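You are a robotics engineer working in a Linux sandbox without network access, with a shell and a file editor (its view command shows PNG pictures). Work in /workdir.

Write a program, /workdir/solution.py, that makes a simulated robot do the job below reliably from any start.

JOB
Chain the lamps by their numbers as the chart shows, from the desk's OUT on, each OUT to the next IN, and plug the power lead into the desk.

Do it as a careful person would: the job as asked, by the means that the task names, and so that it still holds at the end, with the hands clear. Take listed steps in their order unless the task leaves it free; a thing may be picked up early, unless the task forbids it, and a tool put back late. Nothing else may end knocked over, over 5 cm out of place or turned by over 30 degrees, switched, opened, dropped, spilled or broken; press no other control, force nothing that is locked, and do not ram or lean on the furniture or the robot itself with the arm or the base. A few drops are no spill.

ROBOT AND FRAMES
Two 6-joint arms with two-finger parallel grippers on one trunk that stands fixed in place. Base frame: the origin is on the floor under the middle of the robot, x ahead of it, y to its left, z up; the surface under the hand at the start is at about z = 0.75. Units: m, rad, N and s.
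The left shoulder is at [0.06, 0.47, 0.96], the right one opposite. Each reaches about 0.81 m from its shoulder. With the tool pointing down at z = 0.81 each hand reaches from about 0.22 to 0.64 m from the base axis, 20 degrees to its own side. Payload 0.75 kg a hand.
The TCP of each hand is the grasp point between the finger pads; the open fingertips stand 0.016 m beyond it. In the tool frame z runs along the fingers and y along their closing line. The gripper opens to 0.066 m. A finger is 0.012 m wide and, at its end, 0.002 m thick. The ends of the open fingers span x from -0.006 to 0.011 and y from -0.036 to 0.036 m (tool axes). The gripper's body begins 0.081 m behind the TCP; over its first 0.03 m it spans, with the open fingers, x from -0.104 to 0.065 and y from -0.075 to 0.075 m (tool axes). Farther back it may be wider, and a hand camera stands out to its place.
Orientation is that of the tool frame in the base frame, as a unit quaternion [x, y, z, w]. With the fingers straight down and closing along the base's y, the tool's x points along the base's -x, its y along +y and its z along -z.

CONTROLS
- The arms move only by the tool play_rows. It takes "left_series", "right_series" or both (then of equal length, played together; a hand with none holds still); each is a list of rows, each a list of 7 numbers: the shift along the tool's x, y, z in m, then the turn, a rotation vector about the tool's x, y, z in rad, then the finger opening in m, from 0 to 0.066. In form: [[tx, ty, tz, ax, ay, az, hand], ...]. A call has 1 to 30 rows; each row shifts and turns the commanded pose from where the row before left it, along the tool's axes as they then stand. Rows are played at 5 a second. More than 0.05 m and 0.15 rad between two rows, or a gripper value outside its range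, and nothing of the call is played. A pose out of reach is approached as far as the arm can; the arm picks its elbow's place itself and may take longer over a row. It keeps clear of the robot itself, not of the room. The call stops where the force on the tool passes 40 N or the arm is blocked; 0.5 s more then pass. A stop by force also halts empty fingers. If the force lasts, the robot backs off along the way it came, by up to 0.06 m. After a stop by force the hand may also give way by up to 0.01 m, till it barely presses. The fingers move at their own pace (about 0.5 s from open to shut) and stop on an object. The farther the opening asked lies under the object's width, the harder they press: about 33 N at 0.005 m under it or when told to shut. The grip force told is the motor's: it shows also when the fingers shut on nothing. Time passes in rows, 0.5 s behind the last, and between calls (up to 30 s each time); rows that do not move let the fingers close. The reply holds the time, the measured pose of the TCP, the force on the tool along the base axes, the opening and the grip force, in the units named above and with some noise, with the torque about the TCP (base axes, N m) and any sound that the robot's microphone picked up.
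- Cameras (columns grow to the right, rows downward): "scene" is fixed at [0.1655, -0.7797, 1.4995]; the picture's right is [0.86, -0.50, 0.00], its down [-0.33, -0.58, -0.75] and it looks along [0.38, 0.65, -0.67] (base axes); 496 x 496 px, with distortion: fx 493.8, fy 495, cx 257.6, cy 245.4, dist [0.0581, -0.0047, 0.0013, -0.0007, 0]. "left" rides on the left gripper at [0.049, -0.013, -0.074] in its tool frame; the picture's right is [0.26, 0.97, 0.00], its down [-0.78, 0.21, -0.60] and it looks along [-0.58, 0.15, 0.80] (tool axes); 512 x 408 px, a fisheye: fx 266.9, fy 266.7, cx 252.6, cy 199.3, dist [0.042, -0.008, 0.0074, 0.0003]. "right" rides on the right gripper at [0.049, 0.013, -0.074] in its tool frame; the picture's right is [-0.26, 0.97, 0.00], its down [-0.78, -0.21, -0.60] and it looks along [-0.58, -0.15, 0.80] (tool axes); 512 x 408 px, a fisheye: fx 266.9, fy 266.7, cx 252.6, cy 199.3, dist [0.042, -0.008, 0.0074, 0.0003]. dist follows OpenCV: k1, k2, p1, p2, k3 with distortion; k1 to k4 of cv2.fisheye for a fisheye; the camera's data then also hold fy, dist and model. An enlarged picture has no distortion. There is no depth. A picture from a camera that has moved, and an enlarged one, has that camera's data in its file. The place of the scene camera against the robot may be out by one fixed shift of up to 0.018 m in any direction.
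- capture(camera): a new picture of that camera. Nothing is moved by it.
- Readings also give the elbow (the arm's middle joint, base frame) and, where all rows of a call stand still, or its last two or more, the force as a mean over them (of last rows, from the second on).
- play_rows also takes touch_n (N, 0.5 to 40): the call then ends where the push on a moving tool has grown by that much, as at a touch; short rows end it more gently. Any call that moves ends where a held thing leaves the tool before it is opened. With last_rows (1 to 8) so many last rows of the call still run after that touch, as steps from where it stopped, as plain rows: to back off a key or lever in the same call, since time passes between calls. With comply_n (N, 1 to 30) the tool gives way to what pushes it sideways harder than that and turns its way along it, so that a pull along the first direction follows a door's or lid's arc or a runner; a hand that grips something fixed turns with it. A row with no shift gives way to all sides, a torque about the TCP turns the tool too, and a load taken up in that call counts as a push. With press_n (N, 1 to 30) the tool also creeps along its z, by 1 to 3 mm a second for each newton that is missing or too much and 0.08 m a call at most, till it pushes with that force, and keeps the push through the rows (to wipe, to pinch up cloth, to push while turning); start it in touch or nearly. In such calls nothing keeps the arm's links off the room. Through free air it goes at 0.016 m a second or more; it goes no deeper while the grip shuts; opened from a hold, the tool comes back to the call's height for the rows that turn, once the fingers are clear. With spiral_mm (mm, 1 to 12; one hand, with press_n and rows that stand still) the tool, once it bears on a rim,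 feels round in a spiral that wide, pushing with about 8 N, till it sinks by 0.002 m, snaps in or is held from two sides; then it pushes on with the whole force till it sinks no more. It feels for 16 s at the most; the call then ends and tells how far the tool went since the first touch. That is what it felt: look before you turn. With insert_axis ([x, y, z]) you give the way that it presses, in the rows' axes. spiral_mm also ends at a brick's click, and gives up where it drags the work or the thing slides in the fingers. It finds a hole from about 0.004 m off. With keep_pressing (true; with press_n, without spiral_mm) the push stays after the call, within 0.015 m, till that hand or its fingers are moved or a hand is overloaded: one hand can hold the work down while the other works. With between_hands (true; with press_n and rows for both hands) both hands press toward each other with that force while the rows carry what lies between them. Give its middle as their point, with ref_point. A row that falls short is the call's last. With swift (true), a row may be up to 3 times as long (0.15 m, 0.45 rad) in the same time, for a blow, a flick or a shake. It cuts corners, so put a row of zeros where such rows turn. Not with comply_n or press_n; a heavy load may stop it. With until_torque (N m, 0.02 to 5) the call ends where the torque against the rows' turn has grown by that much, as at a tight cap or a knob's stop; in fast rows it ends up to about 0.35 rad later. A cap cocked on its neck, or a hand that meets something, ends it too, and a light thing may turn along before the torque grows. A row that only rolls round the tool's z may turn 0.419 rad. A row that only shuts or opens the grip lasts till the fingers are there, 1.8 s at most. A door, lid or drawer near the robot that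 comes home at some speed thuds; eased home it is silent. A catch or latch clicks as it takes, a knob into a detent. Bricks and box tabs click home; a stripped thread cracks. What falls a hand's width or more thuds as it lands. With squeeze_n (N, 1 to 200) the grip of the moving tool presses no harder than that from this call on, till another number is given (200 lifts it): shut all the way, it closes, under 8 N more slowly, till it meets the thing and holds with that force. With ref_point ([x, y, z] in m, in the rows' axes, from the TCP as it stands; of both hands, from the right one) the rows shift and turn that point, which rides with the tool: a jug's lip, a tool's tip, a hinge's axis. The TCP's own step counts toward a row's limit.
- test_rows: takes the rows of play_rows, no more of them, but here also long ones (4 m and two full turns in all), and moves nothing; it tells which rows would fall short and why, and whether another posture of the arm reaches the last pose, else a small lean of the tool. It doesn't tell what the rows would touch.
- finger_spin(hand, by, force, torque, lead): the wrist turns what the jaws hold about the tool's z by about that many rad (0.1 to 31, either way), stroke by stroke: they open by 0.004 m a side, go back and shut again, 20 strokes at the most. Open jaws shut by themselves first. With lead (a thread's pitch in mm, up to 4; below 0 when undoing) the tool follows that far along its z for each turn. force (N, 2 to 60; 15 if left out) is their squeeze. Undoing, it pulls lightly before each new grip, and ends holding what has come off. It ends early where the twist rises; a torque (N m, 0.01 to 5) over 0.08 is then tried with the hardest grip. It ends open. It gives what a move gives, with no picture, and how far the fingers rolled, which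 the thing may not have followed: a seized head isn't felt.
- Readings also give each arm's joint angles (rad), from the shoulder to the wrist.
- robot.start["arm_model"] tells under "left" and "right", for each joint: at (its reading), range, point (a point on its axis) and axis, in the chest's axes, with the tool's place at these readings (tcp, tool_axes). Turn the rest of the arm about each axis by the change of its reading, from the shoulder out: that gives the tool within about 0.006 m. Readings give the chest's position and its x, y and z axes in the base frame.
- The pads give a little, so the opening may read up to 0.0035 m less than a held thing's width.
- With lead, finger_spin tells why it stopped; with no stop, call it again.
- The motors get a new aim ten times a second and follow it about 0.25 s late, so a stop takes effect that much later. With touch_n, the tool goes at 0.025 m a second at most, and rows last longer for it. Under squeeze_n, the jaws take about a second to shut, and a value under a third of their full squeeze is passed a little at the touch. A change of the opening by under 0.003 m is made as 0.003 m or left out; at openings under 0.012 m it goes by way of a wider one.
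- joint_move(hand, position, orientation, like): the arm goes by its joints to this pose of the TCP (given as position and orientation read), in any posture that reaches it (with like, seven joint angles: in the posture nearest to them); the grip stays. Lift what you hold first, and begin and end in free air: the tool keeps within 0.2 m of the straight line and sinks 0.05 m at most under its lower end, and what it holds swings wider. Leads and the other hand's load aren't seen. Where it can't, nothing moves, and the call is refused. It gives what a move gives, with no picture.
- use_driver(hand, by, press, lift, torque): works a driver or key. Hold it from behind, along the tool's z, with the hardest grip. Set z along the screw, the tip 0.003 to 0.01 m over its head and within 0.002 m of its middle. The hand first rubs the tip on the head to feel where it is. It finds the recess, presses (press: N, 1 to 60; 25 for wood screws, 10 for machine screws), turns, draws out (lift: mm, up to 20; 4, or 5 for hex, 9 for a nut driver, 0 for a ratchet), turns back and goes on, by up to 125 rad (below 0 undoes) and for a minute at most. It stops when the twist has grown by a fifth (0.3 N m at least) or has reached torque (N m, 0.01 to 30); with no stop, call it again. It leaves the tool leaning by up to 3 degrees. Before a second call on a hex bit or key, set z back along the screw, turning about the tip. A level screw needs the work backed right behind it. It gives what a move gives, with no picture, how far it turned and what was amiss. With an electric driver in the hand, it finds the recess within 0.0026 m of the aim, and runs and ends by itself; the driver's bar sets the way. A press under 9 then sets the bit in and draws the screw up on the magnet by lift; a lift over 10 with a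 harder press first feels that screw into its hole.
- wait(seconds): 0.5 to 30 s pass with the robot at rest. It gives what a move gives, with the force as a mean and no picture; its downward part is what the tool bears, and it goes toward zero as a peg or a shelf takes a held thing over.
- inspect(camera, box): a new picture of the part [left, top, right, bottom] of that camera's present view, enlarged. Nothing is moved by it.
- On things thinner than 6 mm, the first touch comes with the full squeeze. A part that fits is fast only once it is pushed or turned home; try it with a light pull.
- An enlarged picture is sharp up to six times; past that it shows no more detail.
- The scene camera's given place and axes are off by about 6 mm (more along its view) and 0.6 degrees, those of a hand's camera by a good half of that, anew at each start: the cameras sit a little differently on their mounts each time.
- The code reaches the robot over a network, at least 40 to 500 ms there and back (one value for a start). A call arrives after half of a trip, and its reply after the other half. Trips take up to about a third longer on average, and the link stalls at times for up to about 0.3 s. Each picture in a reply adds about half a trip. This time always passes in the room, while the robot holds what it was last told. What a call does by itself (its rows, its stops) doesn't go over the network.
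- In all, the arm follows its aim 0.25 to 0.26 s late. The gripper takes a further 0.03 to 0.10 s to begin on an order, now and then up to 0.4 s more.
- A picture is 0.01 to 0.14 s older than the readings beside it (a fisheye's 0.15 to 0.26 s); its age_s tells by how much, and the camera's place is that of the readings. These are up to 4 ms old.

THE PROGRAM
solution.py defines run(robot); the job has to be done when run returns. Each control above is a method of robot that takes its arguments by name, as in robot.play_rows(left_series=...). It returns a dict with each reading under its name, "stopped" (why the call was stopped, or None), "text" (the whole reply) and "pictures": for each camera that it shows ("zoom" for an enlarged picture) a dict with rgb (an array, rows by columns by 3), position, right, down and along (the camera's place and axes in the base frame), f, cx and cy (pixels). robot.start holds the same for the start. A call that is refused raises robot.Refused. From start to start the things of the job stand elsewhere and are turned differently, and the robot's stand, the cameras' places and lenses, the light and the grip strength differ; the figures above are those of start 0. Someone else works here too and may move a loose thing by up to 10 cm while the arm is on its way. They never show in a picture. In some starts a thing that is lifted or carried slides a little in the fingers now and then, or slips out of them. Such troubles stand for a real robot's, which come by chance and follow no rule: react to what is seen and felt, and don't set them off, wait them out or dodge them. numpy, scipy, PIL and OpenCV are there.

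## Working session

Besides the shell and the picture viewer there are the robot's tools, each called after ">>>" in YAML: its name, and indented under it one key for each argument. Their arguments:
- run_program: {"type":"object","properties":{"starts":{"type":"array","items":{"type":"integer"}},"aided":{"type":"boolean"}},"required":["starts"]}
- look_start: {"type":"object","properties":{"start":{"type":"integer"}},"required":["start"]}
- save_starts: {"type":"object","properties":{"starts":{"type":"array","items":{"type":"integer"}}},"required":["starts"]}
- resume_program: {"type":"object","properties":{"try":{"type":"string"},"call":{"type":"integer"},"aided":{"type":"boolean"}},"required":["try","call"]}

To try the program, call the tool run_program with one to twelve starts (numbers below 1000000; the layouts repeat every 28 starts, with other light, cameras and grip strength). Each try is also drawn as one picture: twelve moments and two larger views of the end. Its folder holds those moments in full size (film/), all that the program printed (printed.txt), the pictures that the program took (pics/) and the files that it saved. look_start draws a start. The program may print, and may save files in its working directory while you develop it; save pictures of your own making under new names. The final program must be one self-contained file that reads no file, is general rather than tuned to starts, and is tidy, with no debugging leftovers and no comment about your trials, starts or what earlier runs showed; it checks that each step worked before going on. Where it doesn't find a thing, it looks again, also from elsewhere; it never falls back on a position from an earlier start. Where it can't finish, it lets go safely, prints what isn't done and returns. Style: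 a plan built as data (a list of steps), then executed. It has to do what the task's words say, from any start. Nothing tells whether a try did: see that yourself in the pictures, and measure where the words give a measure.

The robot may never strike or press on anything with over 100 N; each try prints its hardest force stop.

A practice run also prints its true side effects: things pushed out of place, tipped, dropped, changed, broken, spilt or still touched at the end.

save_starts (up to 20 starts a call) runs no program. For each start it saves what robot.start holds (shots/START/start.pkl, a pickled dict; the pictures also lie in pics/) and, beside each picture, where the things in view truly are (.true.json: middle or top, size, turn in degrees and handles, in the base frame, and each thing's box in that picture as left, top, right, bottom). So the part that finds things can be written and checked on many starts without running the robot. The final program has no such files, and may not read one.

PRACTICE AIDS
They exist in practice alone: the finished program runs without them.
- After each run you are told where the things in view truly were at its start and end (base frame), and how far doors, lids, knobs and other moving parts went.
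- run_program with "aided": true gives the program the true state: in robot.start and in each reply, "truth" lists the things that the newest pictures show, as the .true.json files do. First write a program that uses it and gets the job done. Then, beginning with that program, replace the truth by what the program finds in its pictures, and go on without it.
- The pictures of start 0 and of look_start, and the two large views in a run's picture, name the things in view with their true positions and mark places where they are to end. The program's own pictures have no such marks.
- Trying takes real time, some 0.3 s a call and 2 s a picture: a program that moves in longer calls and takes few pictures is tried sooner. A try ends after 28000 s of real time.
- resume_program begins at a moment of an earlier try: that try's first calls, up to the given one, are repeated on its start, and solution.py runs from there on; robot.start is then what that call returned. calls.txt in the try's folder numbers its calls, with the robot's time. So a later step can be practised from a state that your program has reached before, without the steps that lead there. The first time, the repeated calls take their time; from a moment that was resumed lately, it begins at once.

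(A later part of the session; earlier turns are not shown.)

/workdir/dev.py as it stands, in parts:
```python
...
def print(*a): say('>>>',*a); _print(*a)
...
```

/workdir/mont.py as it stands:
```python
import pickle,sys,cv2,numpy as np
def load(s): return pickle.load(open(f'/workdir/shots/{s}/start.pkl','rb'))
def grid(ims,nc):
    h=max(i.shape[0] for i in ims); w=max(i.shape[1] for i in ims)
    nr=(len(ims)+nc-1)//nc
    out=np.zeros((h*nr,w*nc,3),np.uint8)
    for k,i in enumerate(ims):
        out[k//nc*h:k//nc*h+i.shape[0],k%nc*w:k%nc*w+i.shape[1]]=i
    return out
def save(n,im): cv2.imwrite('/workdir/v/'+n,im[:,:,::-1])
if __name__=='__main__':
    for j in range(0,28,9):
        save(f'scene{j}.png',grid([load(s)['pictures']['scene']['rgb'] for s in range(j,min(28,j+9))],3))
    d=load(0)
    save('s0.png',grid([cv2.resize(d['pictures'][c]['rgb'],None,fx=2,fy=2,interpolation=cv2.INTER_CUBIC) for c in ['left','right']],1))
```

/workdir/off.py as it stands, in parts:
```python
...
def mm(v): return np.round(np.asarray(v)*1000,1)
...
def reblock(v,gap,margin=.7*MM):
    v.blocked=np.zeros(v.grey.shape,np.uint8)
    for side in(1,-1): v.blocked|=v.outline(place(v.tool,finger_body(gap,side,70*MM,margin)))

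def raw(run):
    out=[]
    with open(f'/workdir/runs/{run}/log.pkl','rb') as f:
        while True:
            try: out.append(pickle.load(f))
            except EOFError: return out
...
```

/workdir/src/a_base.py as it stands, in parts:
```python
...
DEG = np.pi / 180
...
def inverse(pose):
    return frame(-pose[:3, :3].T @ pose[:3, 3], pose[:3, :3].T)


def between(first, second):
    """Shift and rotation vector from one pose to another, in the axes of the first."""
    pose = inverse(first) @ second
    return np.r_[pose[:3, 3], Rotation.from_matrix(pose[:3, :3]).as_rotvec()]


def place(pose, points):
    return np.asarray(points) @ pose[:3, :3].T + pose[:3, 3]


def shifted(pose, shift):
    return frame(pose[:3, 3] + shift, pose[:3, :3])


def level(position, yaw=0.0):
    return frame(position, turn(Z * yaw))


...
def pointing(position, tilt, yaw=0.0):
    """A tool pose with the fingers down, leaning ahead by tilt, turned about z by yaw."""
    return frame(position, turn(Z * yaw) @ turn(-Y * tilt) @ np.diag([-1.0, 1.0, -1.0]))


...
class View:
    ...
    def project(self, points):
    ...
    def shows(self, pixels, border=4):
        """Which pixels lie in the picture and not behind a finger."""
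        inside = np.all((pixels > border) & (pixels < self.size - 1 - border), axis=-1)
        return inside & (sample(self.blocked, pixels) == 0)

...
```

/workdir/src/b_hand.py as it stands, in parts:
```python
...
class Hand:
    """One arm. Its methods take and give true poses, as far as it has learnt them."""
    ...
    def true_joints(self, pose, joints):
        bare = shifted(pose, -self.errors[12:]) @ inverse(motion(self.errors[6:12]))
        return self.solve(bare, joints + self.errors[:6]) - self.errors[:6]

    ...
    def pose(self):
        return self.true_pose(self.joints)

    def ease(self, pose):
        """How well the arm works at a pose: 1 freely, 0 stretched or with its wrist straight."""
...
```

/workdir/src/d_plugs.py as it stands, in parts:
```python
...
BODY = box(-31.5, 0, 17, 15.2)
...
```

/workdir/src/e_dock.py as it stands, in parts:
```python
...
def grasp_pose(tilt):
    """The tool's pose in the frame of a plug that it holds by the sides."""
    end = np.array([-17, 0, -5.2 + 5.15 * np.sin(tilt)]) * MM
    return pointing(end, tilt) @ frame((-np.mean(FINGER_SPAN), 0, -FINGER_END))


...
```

View /workdir/v/a.png

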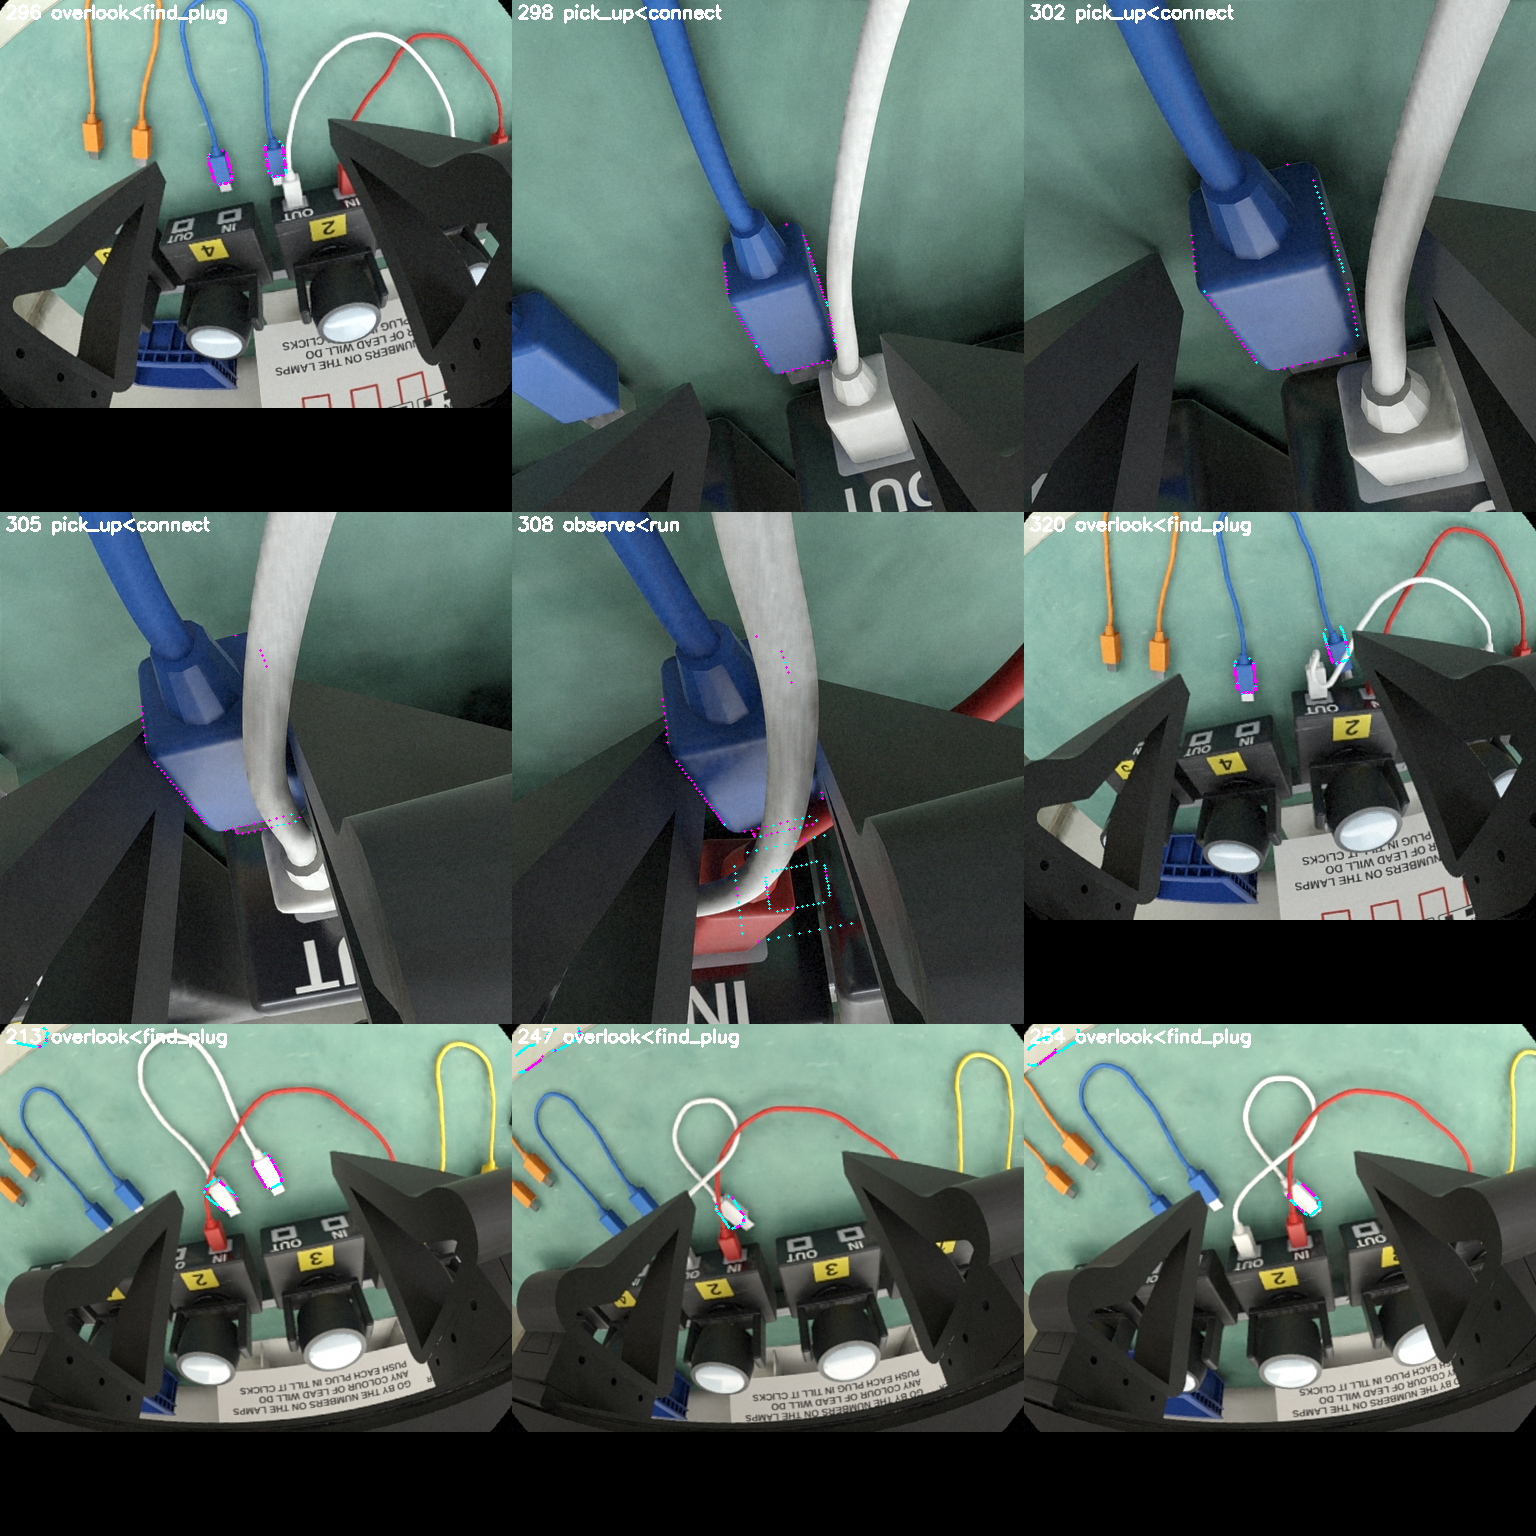

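```bash
cd /workdir && cat off.py | head -60; cat vw.py; python3 vw.py 17/0:1409,1411,1415,1418,1421,1480,1483,1487,1489 -c3
```

```text
import glob,pickle,sys,os
exec(''.join(open(f).read() for f in sorted(glob.glob('/workdir/src/*.py'))))
from mont import grid,save
np.set_printoptions(suppress=True,linewidth=200,precision=2)
def mm(v): return np.round(np.asarray(v)*1000,1)
def six(v): return '%6.1f %6.1f %6.1f | %5.1f %5.1f %5.1f'%(*(v[:3]*1000),*(v[3:]/DEG))
def p6(T): return six(between(np.eye(4),T))
def unview(d):
    v=View.__new__(View); v.__dict__.update(d); v.rgb=v.rgb.astype(np.float32); v.grey=v.rgb.mean(2); return v
def logs(run,tag=None):
    out=[]
    with open(f'/workdir/runs/{run}/log.pkl','rb') as f:
        while True:
            try: e=pickle.load(f)
            except EOFError: break
            if tag is None or e['tag'] in tag.split(','):
                if 'view' in e: e['view']=unview(e['view'])
                out.append(e)
    return out
def show(v,pts=(),k=1,gamma=1,col=(255,0,255)):
    im=(255*(v.rgb/255)**gamma).astype(np.uint8)
    if k!=1: im=cv2.resize(im,None,fx=k,fy=k,interpolation=cv2.INTER_CUBIC)
    if v.blocked is not None:
        for c in cv2.findContours(v.blocked,cv2.RETR_LIST,cv2.CHAIN_APPROX_NONE)[0]: cv2.polylines(im,[(c*k).astype(np.int32)],True,(0,200,255))
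    for P in pts:
        for u in v.project(np.atleast_2d(P)):
            if abs(u).max()<3000: cv2.circle(im,tuple(((u+.5)*k-.5).round().astype(int)),1,col,-1)
    return im

def reblock(v,gap,margin=.7*MM):
    v.blocked=np.zeros(v.grey.shape,np.uint8)
    for side in(1,-1): v.blocked|=v.outline(place(v.tool,finger_body(gap,side,70*MM,margin)))

def raw(run):
    out=[]
    with open(f'/workdir/runs/{run}/log.pkl','rb') as f:
        while True:
            try: out.append(pickle.load(f))
            except EOFError: return out
def getview(run,e,L=None):
    fs=sorted([f for f in glob.glob(f'/workdir/runs/{run}/pics/*.png') if not os.path.basename(f).startswith('000')],key=lambda f:int(os.path.basename(f).split('_')[0]))[e['k']:]
    v=View.__new__(View); v.__dict__.update({k:e[k] for k in('size','focal','centre','fisheye','pose','joints','tool')})
    v.rgb=cv2.imread(fs[0])[:,:,::-1].astype(np.float32); v.grey=v.rgb.mean(2); reblock(v,e['gap']); v.n=e['call']; v.gap=e['gap']; v.hand=e['hand']; v.who=e['who']
    return v
def views(run,sel=None):
    L=raw(run)
    for k,e in enumerate([e for e in L if e['tag']=='view']): e['k']=k
    for e in L:
        if e['tag']=='view' and (sel is None or (e['call'] in sel if not isinstance(sel,str) else sel in e['who'])):
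            v=getview(run,e); v.fits=[f for f in L if f['tag']=='fit' and f['n']==e['call']]; v.follows=[f for f in L if f['tag']=='follow' and f['n']==e['call']]
            v.sees=[f for f in L if f['tag']=='see' and f['call']==e['call']]
            yield v
def draw(v,gamma=.75,fits=True):
    im=(255*(v.rgb/255)**gamma).astype(np.uint8).copy()
    F=v.fits if fits else []
    F=[f for i,f in enumerate(F) if i==len(F)-1 or np.linalg.norm(F[i+1]['pose'][:3,3]-f['pose'][:3,3])>.007]
    for f in F:
        n=min(len(f['px']),len(f['agree']))
        for u,a,s in zip(f['px'][:n],f['agree'],f['vis']):
            if s and abs(u).max()<3000: cv2.circle(im,tuple(u.round().astype(int)),1,(255,0,255) if a else (0,255,255),-1)
from off import *
ims=[]; cols=4; nofit=False
for a in sys.argv[1:]:
    if a.startswith('-c'): cols=int(a[2:]); continue
    if a=='-n': nofit=True; continue
    run,sel=a.split(':'); run=run.replace('/','_start'); run=run.zfill(3+len(run)-run.index('_'))
    if sel[0].isdigit():
        s=set()
        for p in sel.split(','):
            b=list(map(int,p.split('-'))); s|=set(range(b[0],b[-1]+1))
        sel=s
    ims+=[draw(v,fits=not nofit) for v in views(run,sel)]
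g=grid(ims,cols)
if g.shape[1]>1700: g=cv2.resize(g,None,fx=1700/g.shape[1],fy=1700/g.shape[1],interpolation=cv2.INTER_AREA)
save('a.png',g); print(len(ims))
9
```

View /workdir/v/a.png

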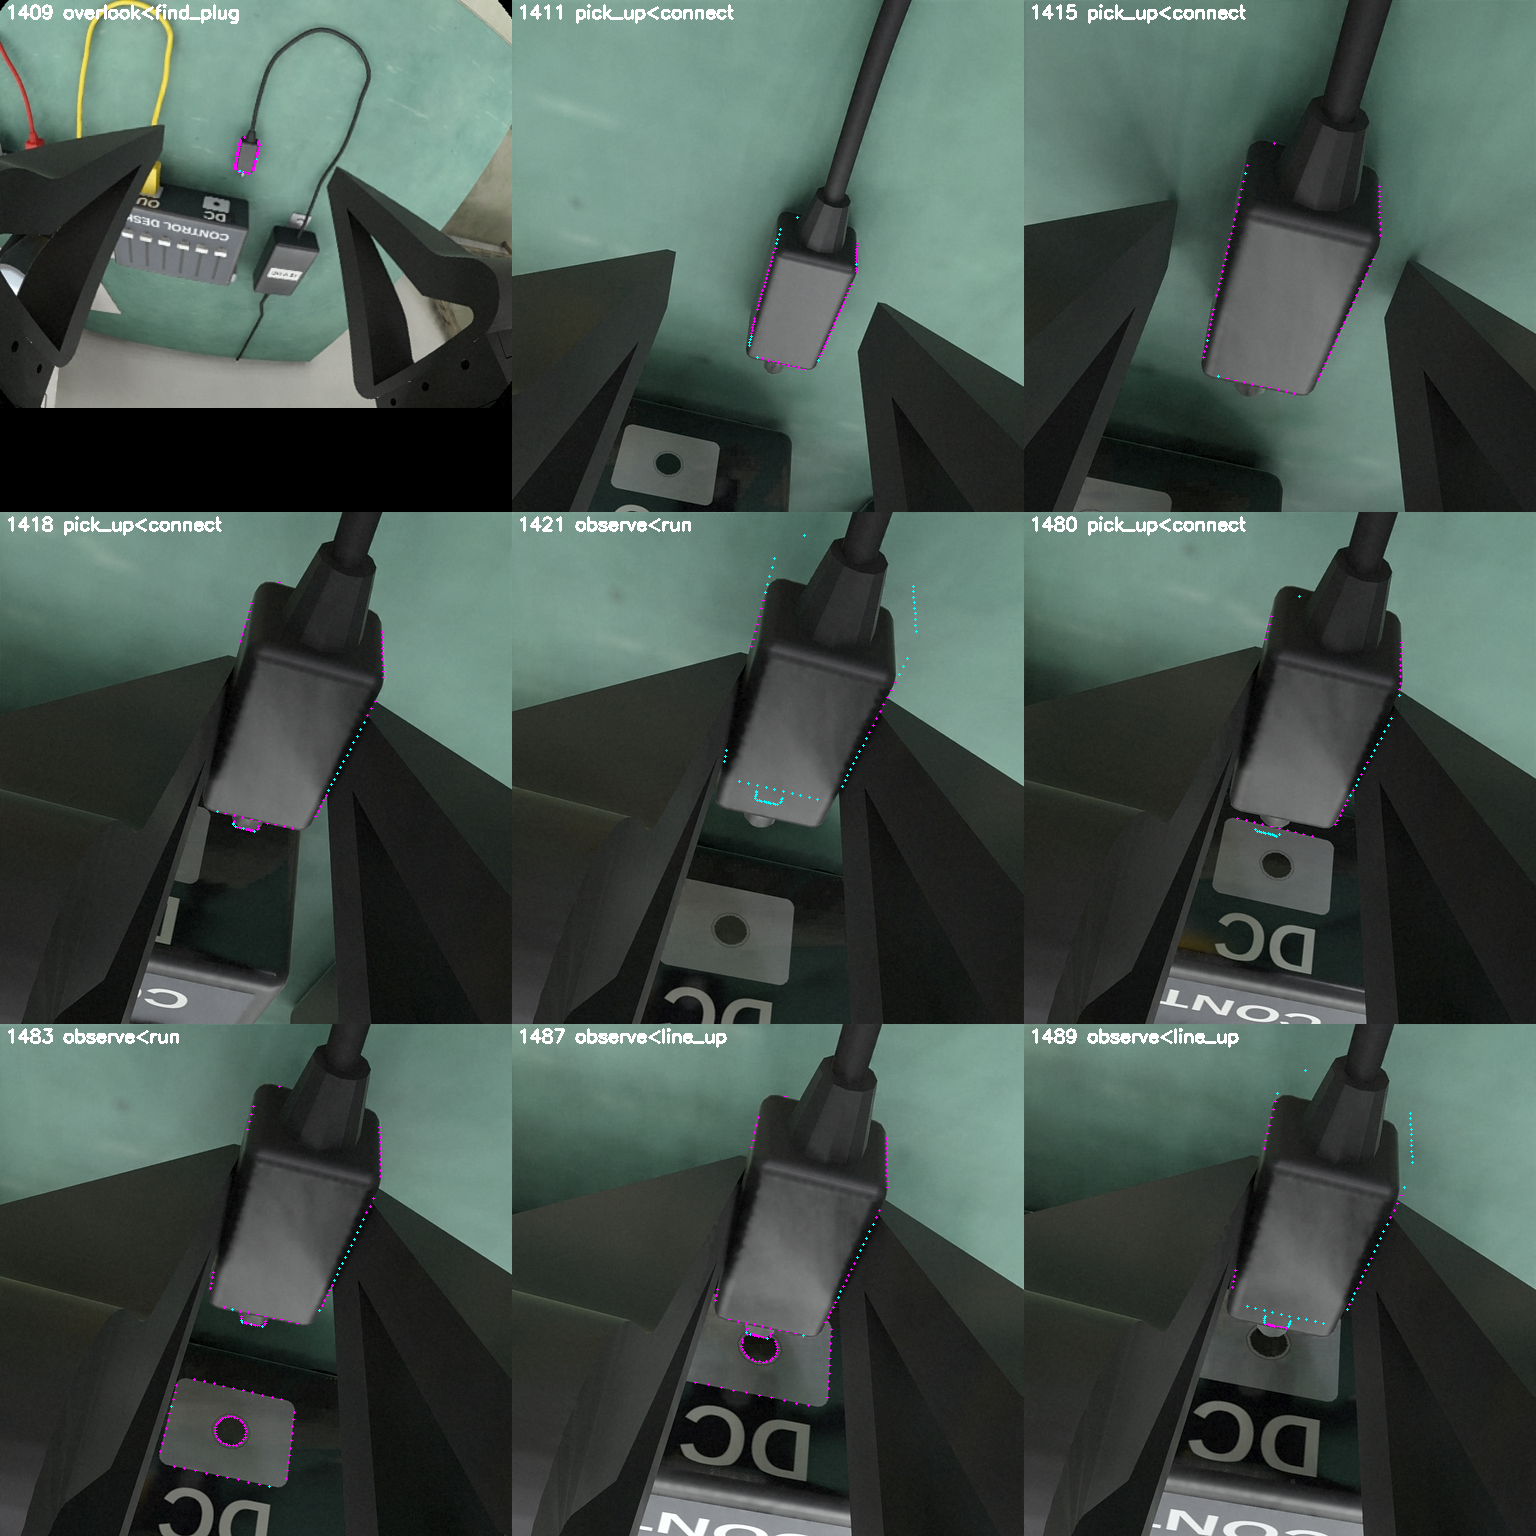

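```bash
cd /workdir && ls shots | wc -l; ls shots/0 shots/0/pics; python3 - <<'E'
import json,glob
d=json.load(open(glob.glob('shots/3/pics/*scene*.true.json')[0]))
print(json.dumps(d)[:2500])
E
```

```text
28
shots/0:
pics
start.pkl

shots/0/pics:
000_left.json
000_left.png
000_left.true.json
000_right.json
000_right.png
000_right.true.json
000_scene.json
000_scene.png
000_scene.true.json
{"time_s": 0.0, "things": [{"name": "yellow lead", "centre": [0.398, 0.016, 0.753], "corners": [[0.349, 0.036, 0.752], [0.352, -0.019, 0.752], [0.475, 0.0, 0.757], [0.466, 0.055, 0.757]], "top_z": 0.757, "box": [170, 211, 220, 244]}, {"name": "yellow plug", "centre": [0.495, 0.06, 0.757], "size": [0.017, 0.015, 0.045], "yaw": -81.0, "tilt": 90, "foot_top_z": [0.75, 0.765]}, {"name": "yellow plug", "centre": [0.504, 0.005, 0.757], "size": [0.017, 0.015, 0.045], "yaw": -81.0, "tilt": 90, "foot_top_z": [0.75, 0.765]}, {"name": "red lead", "centre": [0.34, -0.162, 0.753], "corners": [[0.285, -0.155, 0.752], [0.292, -0.2, 0.752], [0.419, -0.162, 0.757], [0.399, -0.109, 0.757]], "top_z": 0.757, "box": [170, 260, 229, 309]}, {"name": "red plug", "centre": [0.427, -0.099, 0.757], "size": [0.017, 0.015, 0.045], "yaw": -69.0, "tilt": 90, "foot_top_z": [0.75, 0.765], "box": [210, 248, 227, 262]}, {"name": "red plug", "centre": [0.447, -0.151, 0.757], "size": [0.017, 0.015, 0.045], "yaw": -69.0, "tilt": 90, "foot_top_z": [0.75, 0.765], "box": [228, 258, 247, 275]}, {"name": "white lead", "centre": [0.272, -0.244, 0.752], "corners": [[0.214, -0.246, 0.747], [0.23, -0.282, 0.748], [0.351, -0.239, 0.757], [0.328, -0.188, 0.759]], "top_z": 0.759, "box": [151, 296, 214, 354]}, {"name": "white plug", "centre": [0.355, -0.175, 0.758], "size": [0.017, 0.015, 0.045], "yaw": -65.0, "tilt": 88, "foot_top_z":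 [0.749, 0.766], "box": [193, 280, 214, 298]}, {"name": "white plug", "centre": [0.378, -0.227, 0.757], "size": [0.017, 0.015, 0.045], "yaw": -65.0, "tilt": 90, "foot_top_z": [0.75, 0.765], "box": [212, 293, 232, 312]}, {"name": "blue lead", "centre": [0.377, -0.303, 0.753], "corners": [[0.318, -0.304, 0.752], [0.436, -0.356, 0.757], [0.456, -0.304, 0.757], [0.33, -0.264, 0.752]], "top_z": 0.757, "box": [205, 315, 275, 347]}, {"name": "blue plug", "centre": [0.484, -0.315, 0.757], "size": [0.017, 0.015, 0.045], "yaw": -111.0, "tilt": 90, "foot_top_z": [0.75, 0.765], "box": [271, 309, 297, 321]}, {"name": "blue plug", "centre": [0.463, -0.367, 0.757], "size": [0.017, 0.015, 0.045], "yaw": -111.0, "tilt": 90, "foot_top_z": [0.75, 0.765], "box": [275, 333, 302, 344]}, {"name": "orange lead", "centre": [0.36, -0.511, 0.753], "corners": [[0.304, -0.524, 0.752], [0.425, -0.555, 0.757], [0.438, -0.501, 0.757], [0.323, -0.472, 0.752]], "top_z": 0.757, "box": [243, 403, 323, 458]}, {"name": "orange plug", "centre": [0.467, -0.508, 0.757], "size": [0.017, 0.015, 0.045], "yaw": -104.0, 
```

```bash
cd /workdir && cat > e1.py <<'E'
from off import *
class R: pass
r=R(); r.start=pickle.load(open('shots/0/start.pkl','rb'))
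H=Hand(r,'right')
def q(h,pose):
    ahead, aside = pose[:2, 3] - h.pivots[0, :2]
    swing = -h.side * np.arctan2(aside, ahead)
    return h.true_joints(pose, np.array([swing, 0.3, 1.6, 0.0, 0.8, swing]))
print(H.limits)
for face in(.50,.56):
  for y in(.08,.04,0,-.05,-.1,-.2,-.3,-.36,-.42,-.48,-.54):
    s=''
    for t in(10,15,20,25,30,35):
        P=level((face,y,.7736))@grasp_pose(t*DEG); j=q(H,P); P2=shifted(P,-X*.04); j2=q(H,P2)
        s+='  %4.2f/%5.2f/%5.2f'%(j[2],j2[4],min(H.ease(P),H.ease(P2)))
    print(face,'%5.2f'%y,s)
E
python3 e1.py
```

```text
[[-3.05 -1.82  0.03 -3.05 -1.83 -3.05]
 [ 3.05  1.22  3.11  3.05  2.2   3.05]]
0.5  0.08   0.41/ 1.40/-1.00  0.42/ 1.35/-1.00  0.43/ 1.30/-1.00  0.44/ 1.26/-1.00  0.45/ 1.22/-1.00  0.48/ 1.42/-1.00
0.5  0.04   0.43/ 1.38/-1.00  0.44/ 1.53/-1.00  0.46/ 1.26/-1.00  0.47/ 1.15/-1.00  0.44/ 1.07/-0.13  0.61/ 1.02/ 0.14
0.5  0.00   0.17/ 1.25/-1.00  0.49/ 1.14/ 0.11  0.68/ 1.05/ 0.40  0.81/ 0.97/ 0.59  0.91/ 0.92/ 0.73  0.99/ 0.88/ 0.84
0.5 -0.05   0.85/ 1.06/ 0.65  0.97/ 0.96/ 0.82  1.07/ 0.89/ 0.96  1.15/ 0.82/ 1.00  1.23/ 0.78/ 1.00  1.29/ 0.75/ 1.00
0.5 -0.10   1.15/ 0.92/ 1.00  1.24/ 0.83/ 1.00  1.33/ 0.76/ 1.00  1.40/ 0.70/ 1.00  1.46/ 0.66/ 1.00  1.52/ 0.64/ 1.00
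0.5 -0.20   1.54/ 0.73/ 1.00  1.62/ 0.63/ 1.00  1.69/ 0.55/ 1.00  1.76/ 0.49/ 1.00  1.82/ 0.45/ 1.00  1.87/ 0.46/ 0.77
0.5 -0.30   1.78/ 0.59/ 1.00  1.86/ 0.48/ 1.00  1.93/ 0.38/ 0.77  2.00/ 0.31/ 0.52  2.06/ 0.28/ 0.43  2.12/ 0.32/-0.44
0.5 -0.36   1.87/ 0.54/ 1.00  1.95/ 0.42/ 0.88  2.02/ 0.30/ 0.50  2.09/ 0.21/ 0.19  2.16/ 0.18/-0.08  2.22/ 0.26/-1.52
0.5 -0.42   1.92/ 0.50/ 1.00  2.00/ 0.37/ 0.74  2.08/ 0.24/ 0.31  2.15/ 0.12/-0.10  2.21/ 0.10/-1.44  2.28/ 0.23/-2.87
0.5 -0.48   1.94/ 0.49/ 1.00  2.02/ 0.36/ 0.71  2.09/ 0.23/ 0.25  2.16/ 0.09/-0.22  2.23/-0.07/-0.72  2.29/-0.22/-1.23
0.5 -0.54   1.91/ 0.51/ 1.00  1.99/ 0.38/ 0.78  2.06/ 0.26/ 0.36  2.13/ 0.15/-0.01  2.20/ 0.13/-0.85  2.26/ 0.24/-2.39
0.56  0.08   0.40/ 1.39/-1.00  0.40/ 1.34/-1.00  0.41/ 1.29/-1.00  0.42/ 1.24/-1.00  0.43/ 1.19/-1.00  0.44/ 1.14/-1.00
0.56  0.04   0.40/ 1.38/-1.00  0.42/ 1.32/-1.00  0.43/ 1.27/-1.00  0.44/ 1.21/-1.00  0.46/ 1.42/-1.00  0.47/ 1.17/-1.00
0.56  0.00   0.42/ 1.37/-1.00  0.44/ 1.58/-1.00  0.45/ 1.25/-1.00  0.47/ 1.11/-1.00  0.37/ 1.01/-0.27  0.60/ 0.93/ 0.12
0.56 -0.05   0.45/ 1.24/-1.00  0.42/ 1.11/-0.05  0.66/ 1.00/ 0.38  0.82/ 0.90/ 0.59  0.93/ 0.83/ 0.76  1.02/ 0.77/ 0.89
0.56 -0.10   0.75/ 1.06/ 0.50  0.90/ 0.95/ 0.72  1.02/ 0.85/ 0.89  1.12/ 0.76/ 1.00  1.21/ 0.69/ 1.00  1.29/ 0.65/ 1.00
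0.56 -0.20   1.24/ 0.84/ 1.00  1.34/ 0.73/ 1.00  1.43/ 0.63/ 1.00  1.51/ 0.54/ 1.00  1.59/ 0.48/ 1.00  1.65/ 0.44/ 0.98
0.56 -0.30   1.50/ 0.71/ 1.00  1.59/ 0.59/ 1.00  1.68/ 0.47/ 1.00  1.76/ 0.37/ 0.72  1.83/ 0.29/ 0.48  1.89/ 0.28/ 0.30
0.56 -0.36   1.59/ 0.65/ 1.00  1.69/ 0.53/ 1.00  1.77/ 0.40/ 0.83  1.85/ 0.28/ 0.44  1.92/ 0.19/ 0.14  1.98/ 0.19/-0.56
0.56 -0.42   1.65/ 0.62/ 1.00  1.74/ 0.49/ 1.00  1.82/ 0.35/ 0.68  1.90/ 0.22/ 0.23  1.97/ 0.10/-0.17  2.04/ 0.12/-2.02
0.56 -0.48   1.66/ 0.62/ 1.00  1.75/ 0.48/ 1.00  1.83/ 0.34/ 0.64  1.91/ 0.20/ 0.17  1.99/ 0.06/-0.31  2.05/-0.09/-0.81
0.56 -0.54   1.63/ 0.63/ 1.00  1.72/ 0.50/ 1.00  1.81/ 0.37/ 0.72  1.89/ 0.24/ 0.29  1.96/ 0.13/-0.07  2.03/ 0.14/-1.42
```

```bash
cd /workdir && python3 vw.py 17/4:129,131,133,135,145,147 -c3
```

```text
6
```

View /workdir/v/a.png

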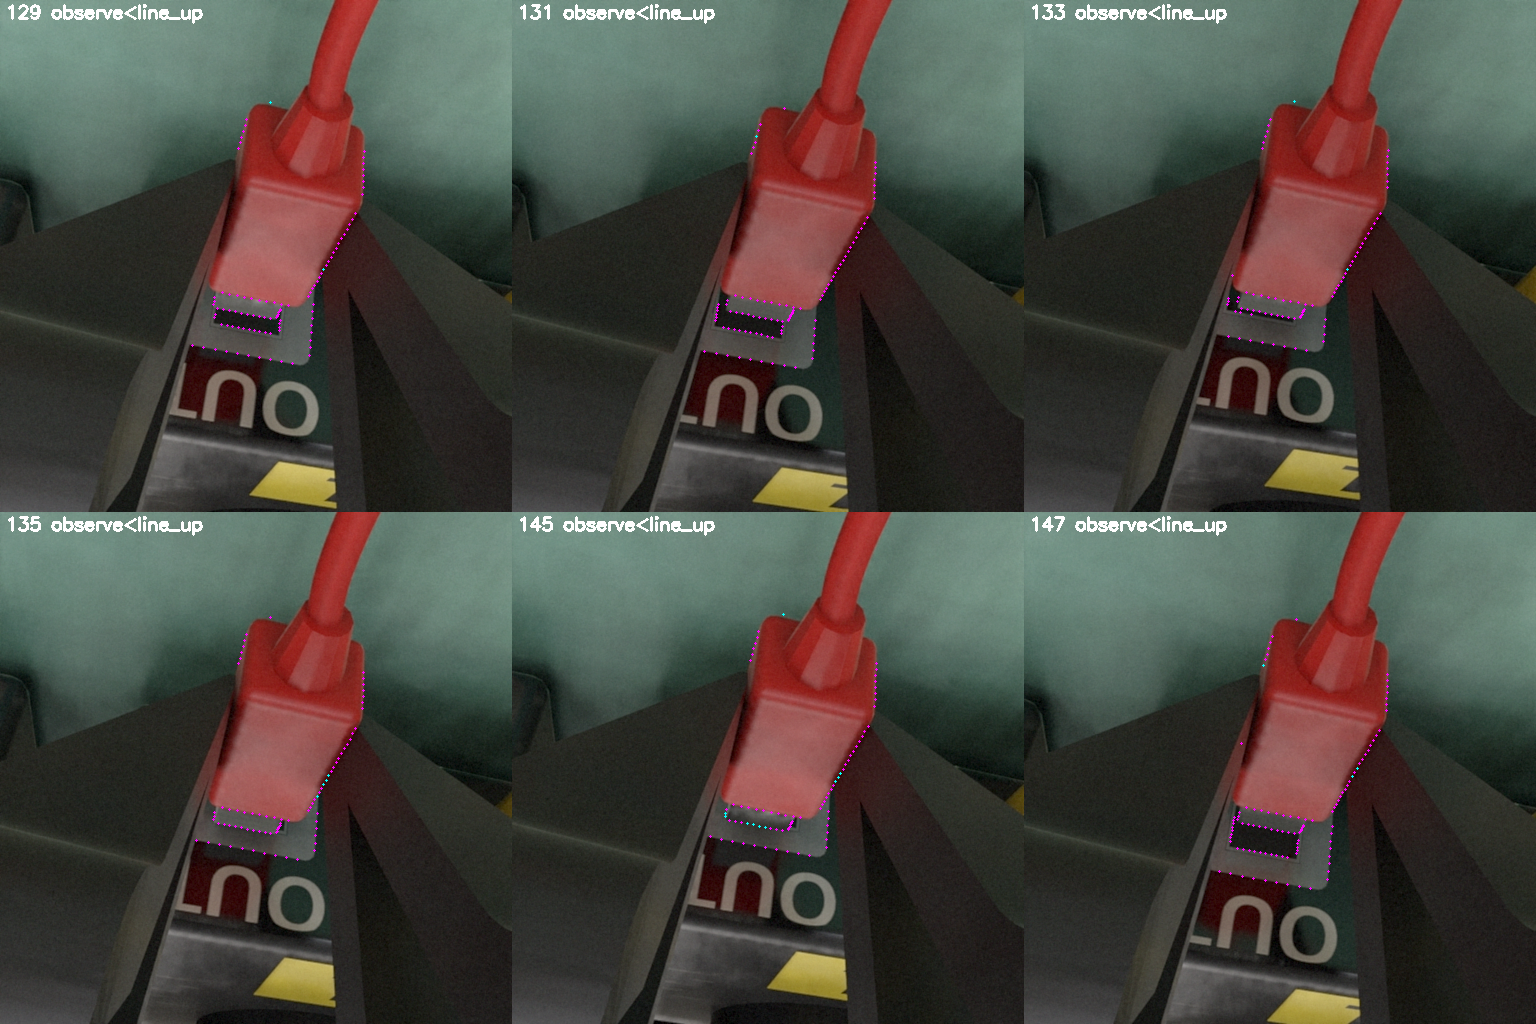

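```bash
cd /workdir && cat > e2.py <<'E'
from off import *
for s in (0,1,4,8):
    run=f'017_start{s}'; L=raw(run)
    V={e['call']:e for e in L if e['tag']=='view'}
    out=[]
    for e in L:
        if e['tag']=='follow' and V[e['n']]['who'].startswith('pick_up') and V[e['n']]['gap']>.025 and e['ok']:
            v=V[e['n']]; rel=inverse(v['tool'])@e['pose']
            tilt=np.arctan2(v['tool'][:2,2]@e['pose'][:2,0],-v['tool'][2,2])
            miss=between(e['pose']@grasp_pose(tilt),v['tool'])
            d=place(inverse(e['pose']),v['tool'][:3,3])-grasp_pose(tilt)[:3,3]
            out.append('%s %4d tilt %4.1f off %s z %.1f q %.2f'%(e['colour'][:3],e['n'],tilt/DEG,mm(d),(place(e['pose'],BODY.mean(0))[2]-.7576)*1000,e['q']))
    print(s); print('\n'.join(out[:26]))
E
python3 e2.py | awk 'NF>1{printf "%s%s", $0, (NR%2?"\n":"   |   ")} NF==1{print "\n"$0}' | cut -c1-170
```

```text
0
yel   44 tilt 14.9 off [-14.2  -6.7  30.4] z 0.8 q 0.97   |   yel   48 tilt 15.0 off [-0.9 -1.4  2.8] z -0.6 q 0.92
yel   79 tilt 14.9 off [-14.3  -5.7  30.6] z 0.9 q 0.97   |   yel   83 tilt 14.9 off [-1.  -0.1 -0.8] z 0.9 q 1.00
red  116 tilt 34.5 off [-18.5   1.3  23.9] z -1.3 q 0.97   |   red  120 tilt 34.7 off [-1.3  0.4 -1.8] z -0.7 q 0.92
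red  163 tilt 15.0 off [-12.7  -3.9  29.5] z -1.4 q 0.89   |   red  167 tilt 15.2 off [-3.3  1.   2. ] z -2.8 q 0.83
whi  197 tilt 14.8 off [-16.1  -2.1  30.2] z -0.1 q 0.89   |   whi  201 tilt 15.0 off [-1.4  1.2 -1. ] z 0.0 q 1.00
whi  230 tilt 20.2 off [-20.8   0.4  32.1] z -0.2 q 0.69   |   whi  234 tilt 19.7 off [ 0.2 -0.4 -1.8] z 0.2 q 0.71
blu  262 tilt 14.8 off [-13.5  -1.9  31.2] z -0.2 q 0.77   |   blu  266 tilt 15.0 off [-3.5 -0.1  2.9] z -2.9 q 0.87
blu  301 tilt  9.6 off [-12.7  -2.4  33.2] z -0.7 q 0.96   |   blu  305 tilt  9.2 off [-4.6  1.2  2.3] z -2.5 q 0.90
ora  340 tilt  4.9 off [-17.9   3.2  29.9] z -1.1 q 0.99   |   ora  344 tilt  5.0 off [ 1.9  0.9 -1.1] z 0.1 q 0.97
ora  482 tilt  4.8 off [-14.7  -0.8  29.9] z 0.2 q 0.97   |   ora  486 tilt  5.0 off [-2.4  0.1  3.8] z -2.7 q 0.83
ora  638 tilt 10.2 off [-12.2  -2.4  28.5] z -0.1 q 0.97   |   ora  642 tilt 10.3 off [ 0.1  1.2 -0.7] z -0.1 q 1.00
ora  800 tilt  9.9 off [-13.   -1.8  31.5] z -0.2 q 0.97   |   ora  804 tilt 10.0 off [-3.1  0.3  3.6] z -3.2 q 0.82
ora  956 tilt  9.8 off [-12.9   0.2  32.6] z -0.6 q 0.94   |   ora  960 tilt  9.8 off [-3.4  0.2  3.4] z -3.6 q 0.85

1
yel   44 tilt 15.0 off [-11.7   1.4  33.6] z -0.8 q 0.97
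yel   48 tilt 15.6 off [ 1.3 -0.6  0.6] z -0.4 q 1.00   |   yel   77 tilt 30.3 off [-11.2   0.9  32.7] z -0.4 q 0.99
yel   81 tilt 30.2 off [ 1.2 -0.5  0.1] z -0.8 q 1.00   |   red  115 tilt 34.7 off [-14.3   3.8  26.9] z -0.6 q 0.94
red  119 tilt 35.2 off [ 1.8 -1.2 -0.2] z -0.2 q 0.98   |   red  154 tilt 19.5 off [-16.4   3.5  28.5] z -2.5 q 0.90
red  158 tilt 20.1 off [-1.5 -1.5  6.8] z -4.5 q 0.76   |   red  167 tilt 19.9 off [-12.3  -1.   32.7] z -2.8 q 0.65
red  171 tilt 20.1 off [-1.7 -3.1  8.5] z -4.4 q 0.90   |   red  187 tilt 10.2 off [-9.2  9.4 25.4] z 2.8 q 0.56
red  191 tilt  9.9 off [-2.   5.4 -0.2] z 4.1 q 0.62   |   red  206 tilt 10.2 off [-15.2   5.5  22.1] z 7.1 q 0.68
red  210 tilt  9.9 off [-2.6  2.6 -1.4] z 5.5 q 0.71   |   red  218 tilt 10.2 off [-13.7   6.8  25.7] z 4.8 q 0.54
red  222 tilt 10.2 off [-0.9  2.3  1. ] z 4.6 q 0.69   |   
4
yel   44 tilt 14.6 off [-17.5  -2.6  26.2] z -0.4 q 0.99   |   yel   48 tilt 14.9 off [-1.5 -0.5  3. ] z -2.4 q 0.87
yel   79 tilt 19.6 off [-17.6  -0.5  27.7] z 0.7 q 1.00   |   yel   83 tilt 19.5 off [-4.1 -0.1  1.1] z -1.9 q 0.87
red  115 tilt 29.7 off [-16.6   2.2  30.1] z -0.9 q 0.80   |   red  119 tilt 29.4 off [-3.1  0.9 -0.9] z -1.1 q 0.79
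red  183 tilt 19.8 off [-15.6  -1.1  29.3] z -1.7 q 0.82   |   red  187 tilt 20.1 off [ 0.8  0.9 -0.6] z -0.9 q 0.90
red  201 tilt  9.9 off [-13.2  -0.5  29.6] z -0.7 q 0.96   |   red  205 tilt 10.0 off [-0.9  1.5  5.4] z -3.0 q 0.93
whi  233 tilt 14.8 off [-12.4  -0.7  29. ] z -0.4 q 0.86   |   whi  237 tilt 14.8 off [-0.  -0.9 -0.9] z -0.2 q 0.99
whi  265 tilt 35.0 off [-6.4  0.5 31.8] z -0.5 q 0.97   |   whi  269 tilt 35.1 off [ 1.9 -2.6  1.1] z 0.9 q 0.96
blu  298 tilt 34.8 off [-16.3   2.1  32.8] z -1.2 q 0.90   |   blu  302 tilt 34.5 off [-2.5  1.1  1.8] z -2.6 q 0.75
blu  322 tilt 34.5 off [-14.2   0.7  30.4] z -0.9 q 0.94   |   blu  326 tilt 34.3 off [-2.5  1.8  2.3] z -2.6 q 0.70
blu  346 tilt 34.3 off [-14.5   1.4  32.9] z -1.8 q 0.87   |   blu  350 tilt 34.4 off [-2.7  1.3  1.7] z -2.7 q 0.75
blu  370 tilt 34.6 off [-12.6   2.3  32.2] z -0.8 q 0.97   |   blu  374 tilt 34.4 off [-4.6  2.   2.2] z -2.5 q 0.67
blu  394 tilt 34.4 off [-13.4  -0.5  32.2] z -0.8 q 0.93   |   blu  398 tilt 34.6 off [-0.2  1.3  1.6] z -1.9 q 0.69
blu  418 tilt 29.4 off [-14.5  -1.4  30.9] z -0.2 q 0.92   |   blu  422 tilt 29.3 off [-4.7  2.6  4.3] z -3.5 q 0.75

8
yel   44 tilt 14.9 off [-11.4  -1.5  32.2] z -1.2 q 0.99
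yel   48 tilt 15.2 off [-2.  -0.6  1.8] z -2.5 q 0.87   |   yel   85 tilt 29.9 off [-13.6  -2.1  33. ] z -1.8 q 0.94
yel   89 tilt 30.3 off [ 1.8  0.5 -1. ] z 0.7 q 1.00   |   red  119 tilt 24.1 off [-8.2 10.1 28.8] z -5.0 q 0.99
red  123 tilt 24.6 off [-0.8 -1.5 -0.4] z -4.7 q 0.97   |   red  137 tilt 34.9 off [-12.2  -2.4  31.3] z -1.5 q 0.96
red  141 tilt 34.9 off [-4.2 -2.7  1.1] z -1.8 q 0.72   |   red  172 tilt 29.4 off [-18.5   8.2  29.4] z -3.8 q 0.96
red  176 tilt 29.5 off [-3.9  0.5  0.7] z -4.4 q 0.84   |   whi  215 tilt 14.5 off [-12.5  -3.5  33.8] z -4.1 q 0.97
whi  219 tilt 14.4 off [-0.5 -0.7 -0.7] z -2.6 q 1.00   |   whi  278 tilt 34.3 off [-3.9 -3.9 28.7] z 1.0 q 0.52
```

```bash
cd /workdir && cat > e3.py <<'E'
from off import *
class R: pass
r=R(); r.start=pickle.load(open('shots/0/start.pkl','rb'))
H=Hand(r,'right'); v=H.camera_view
ims=[]
for back,z,tilt in((.11,.92,0),(.16,.99,15),(.12,.97,8),(.09,.99,0),(.15,1.02,12),(.19,.97,25)):
    v.tool=pointing((.56-back,-.1,z),tilt*DEG); v.pose=v.tool@H.mount; reblock(v,.066)
    xs=np.arange(.6,.25,-.002); ys=np.arange(.2,-.4,-.002)
    g=np.stack(np.meshgrid(xs,ys,[.759],indexing='ij'),-1)[:,:,0]
    im=np.repeat((v.shows(v.project(g))*200).astype(np.uint8)[...,None],3,2).copy()
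    im[20]=(255,0,0); im[120]=(0,0,255); im[:,150]=(0,255,0)
    cv2.putText(im,'%s %s %s'%(back,z,tilt),(2,170),0,.5,(255,0,255))
    print(back,z,tilt,[round(H.ease(pointing((.56-back,y,z),tilt*DEG)),2) for y in(0,-.04,-.08,-.12,-.3,-.47)],[round(H.ease(pointing((.5-back,y,z),tilt*DEG)),2) for y in(0,-.04,-.08,-.3,-.47)])
    ims.append(im)
save('a.png',grid(ims,3))
E
python3 e3.py
```

```text
0.11 0.92 0 [-1.0, np.float64(0.03), np.float64(0.63), np.float64(0.97), 1.0, 1.0] [np.float64(0.22), np.float64(0.76), 1.0, 1.0, 1.0]
0.16 0.99 15 [np.float64(0.26), np.float64(0.78), 1.0, 1.0, 1.0, 1.0] [np.float64(0.72), 1.0, 1.0, 1.0, 1.0]
0.12 0.97 8 [-1.0, np.float64(0.29), np.float64(0.76), 1.0, 1.0, 1.0] [np.float64(0.34), np.float64(0.83), 1.0, 1.0, 1.0]
0.09 0.99 0 [-1.0, -1.0, -1.0, np.float64(0.44), 1.0, 1.0] [-1.0, np.float64(0.1), np.float64(0.66), 1.0, 1.0]
0.15 1.02 12 [-1.0, np.float64(0.41), np.float64(0.84), 1.0, 1.0, 1.0] [np.float64(0.37), np.float64(0.85), 1.0, 1.0, 1.0]
0.19 0.97 25 [np.float64(0.88), 1.0, 1.0, 1.0, 1.0, 1.0] [1.0, 1.0, 1.0, 1.0, 1.0]
```

View /workdir/v/a.png

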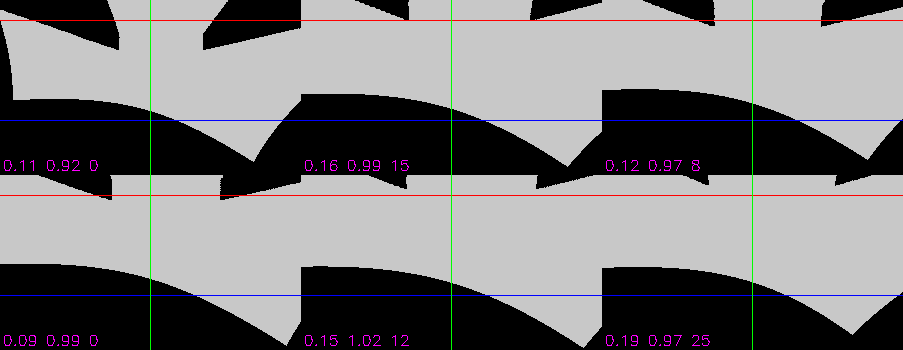

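```bash
cd /workdir && python3 vw.py 17/0:167,266,305,486 17/4:48,83 -c3
```

```text
6
```

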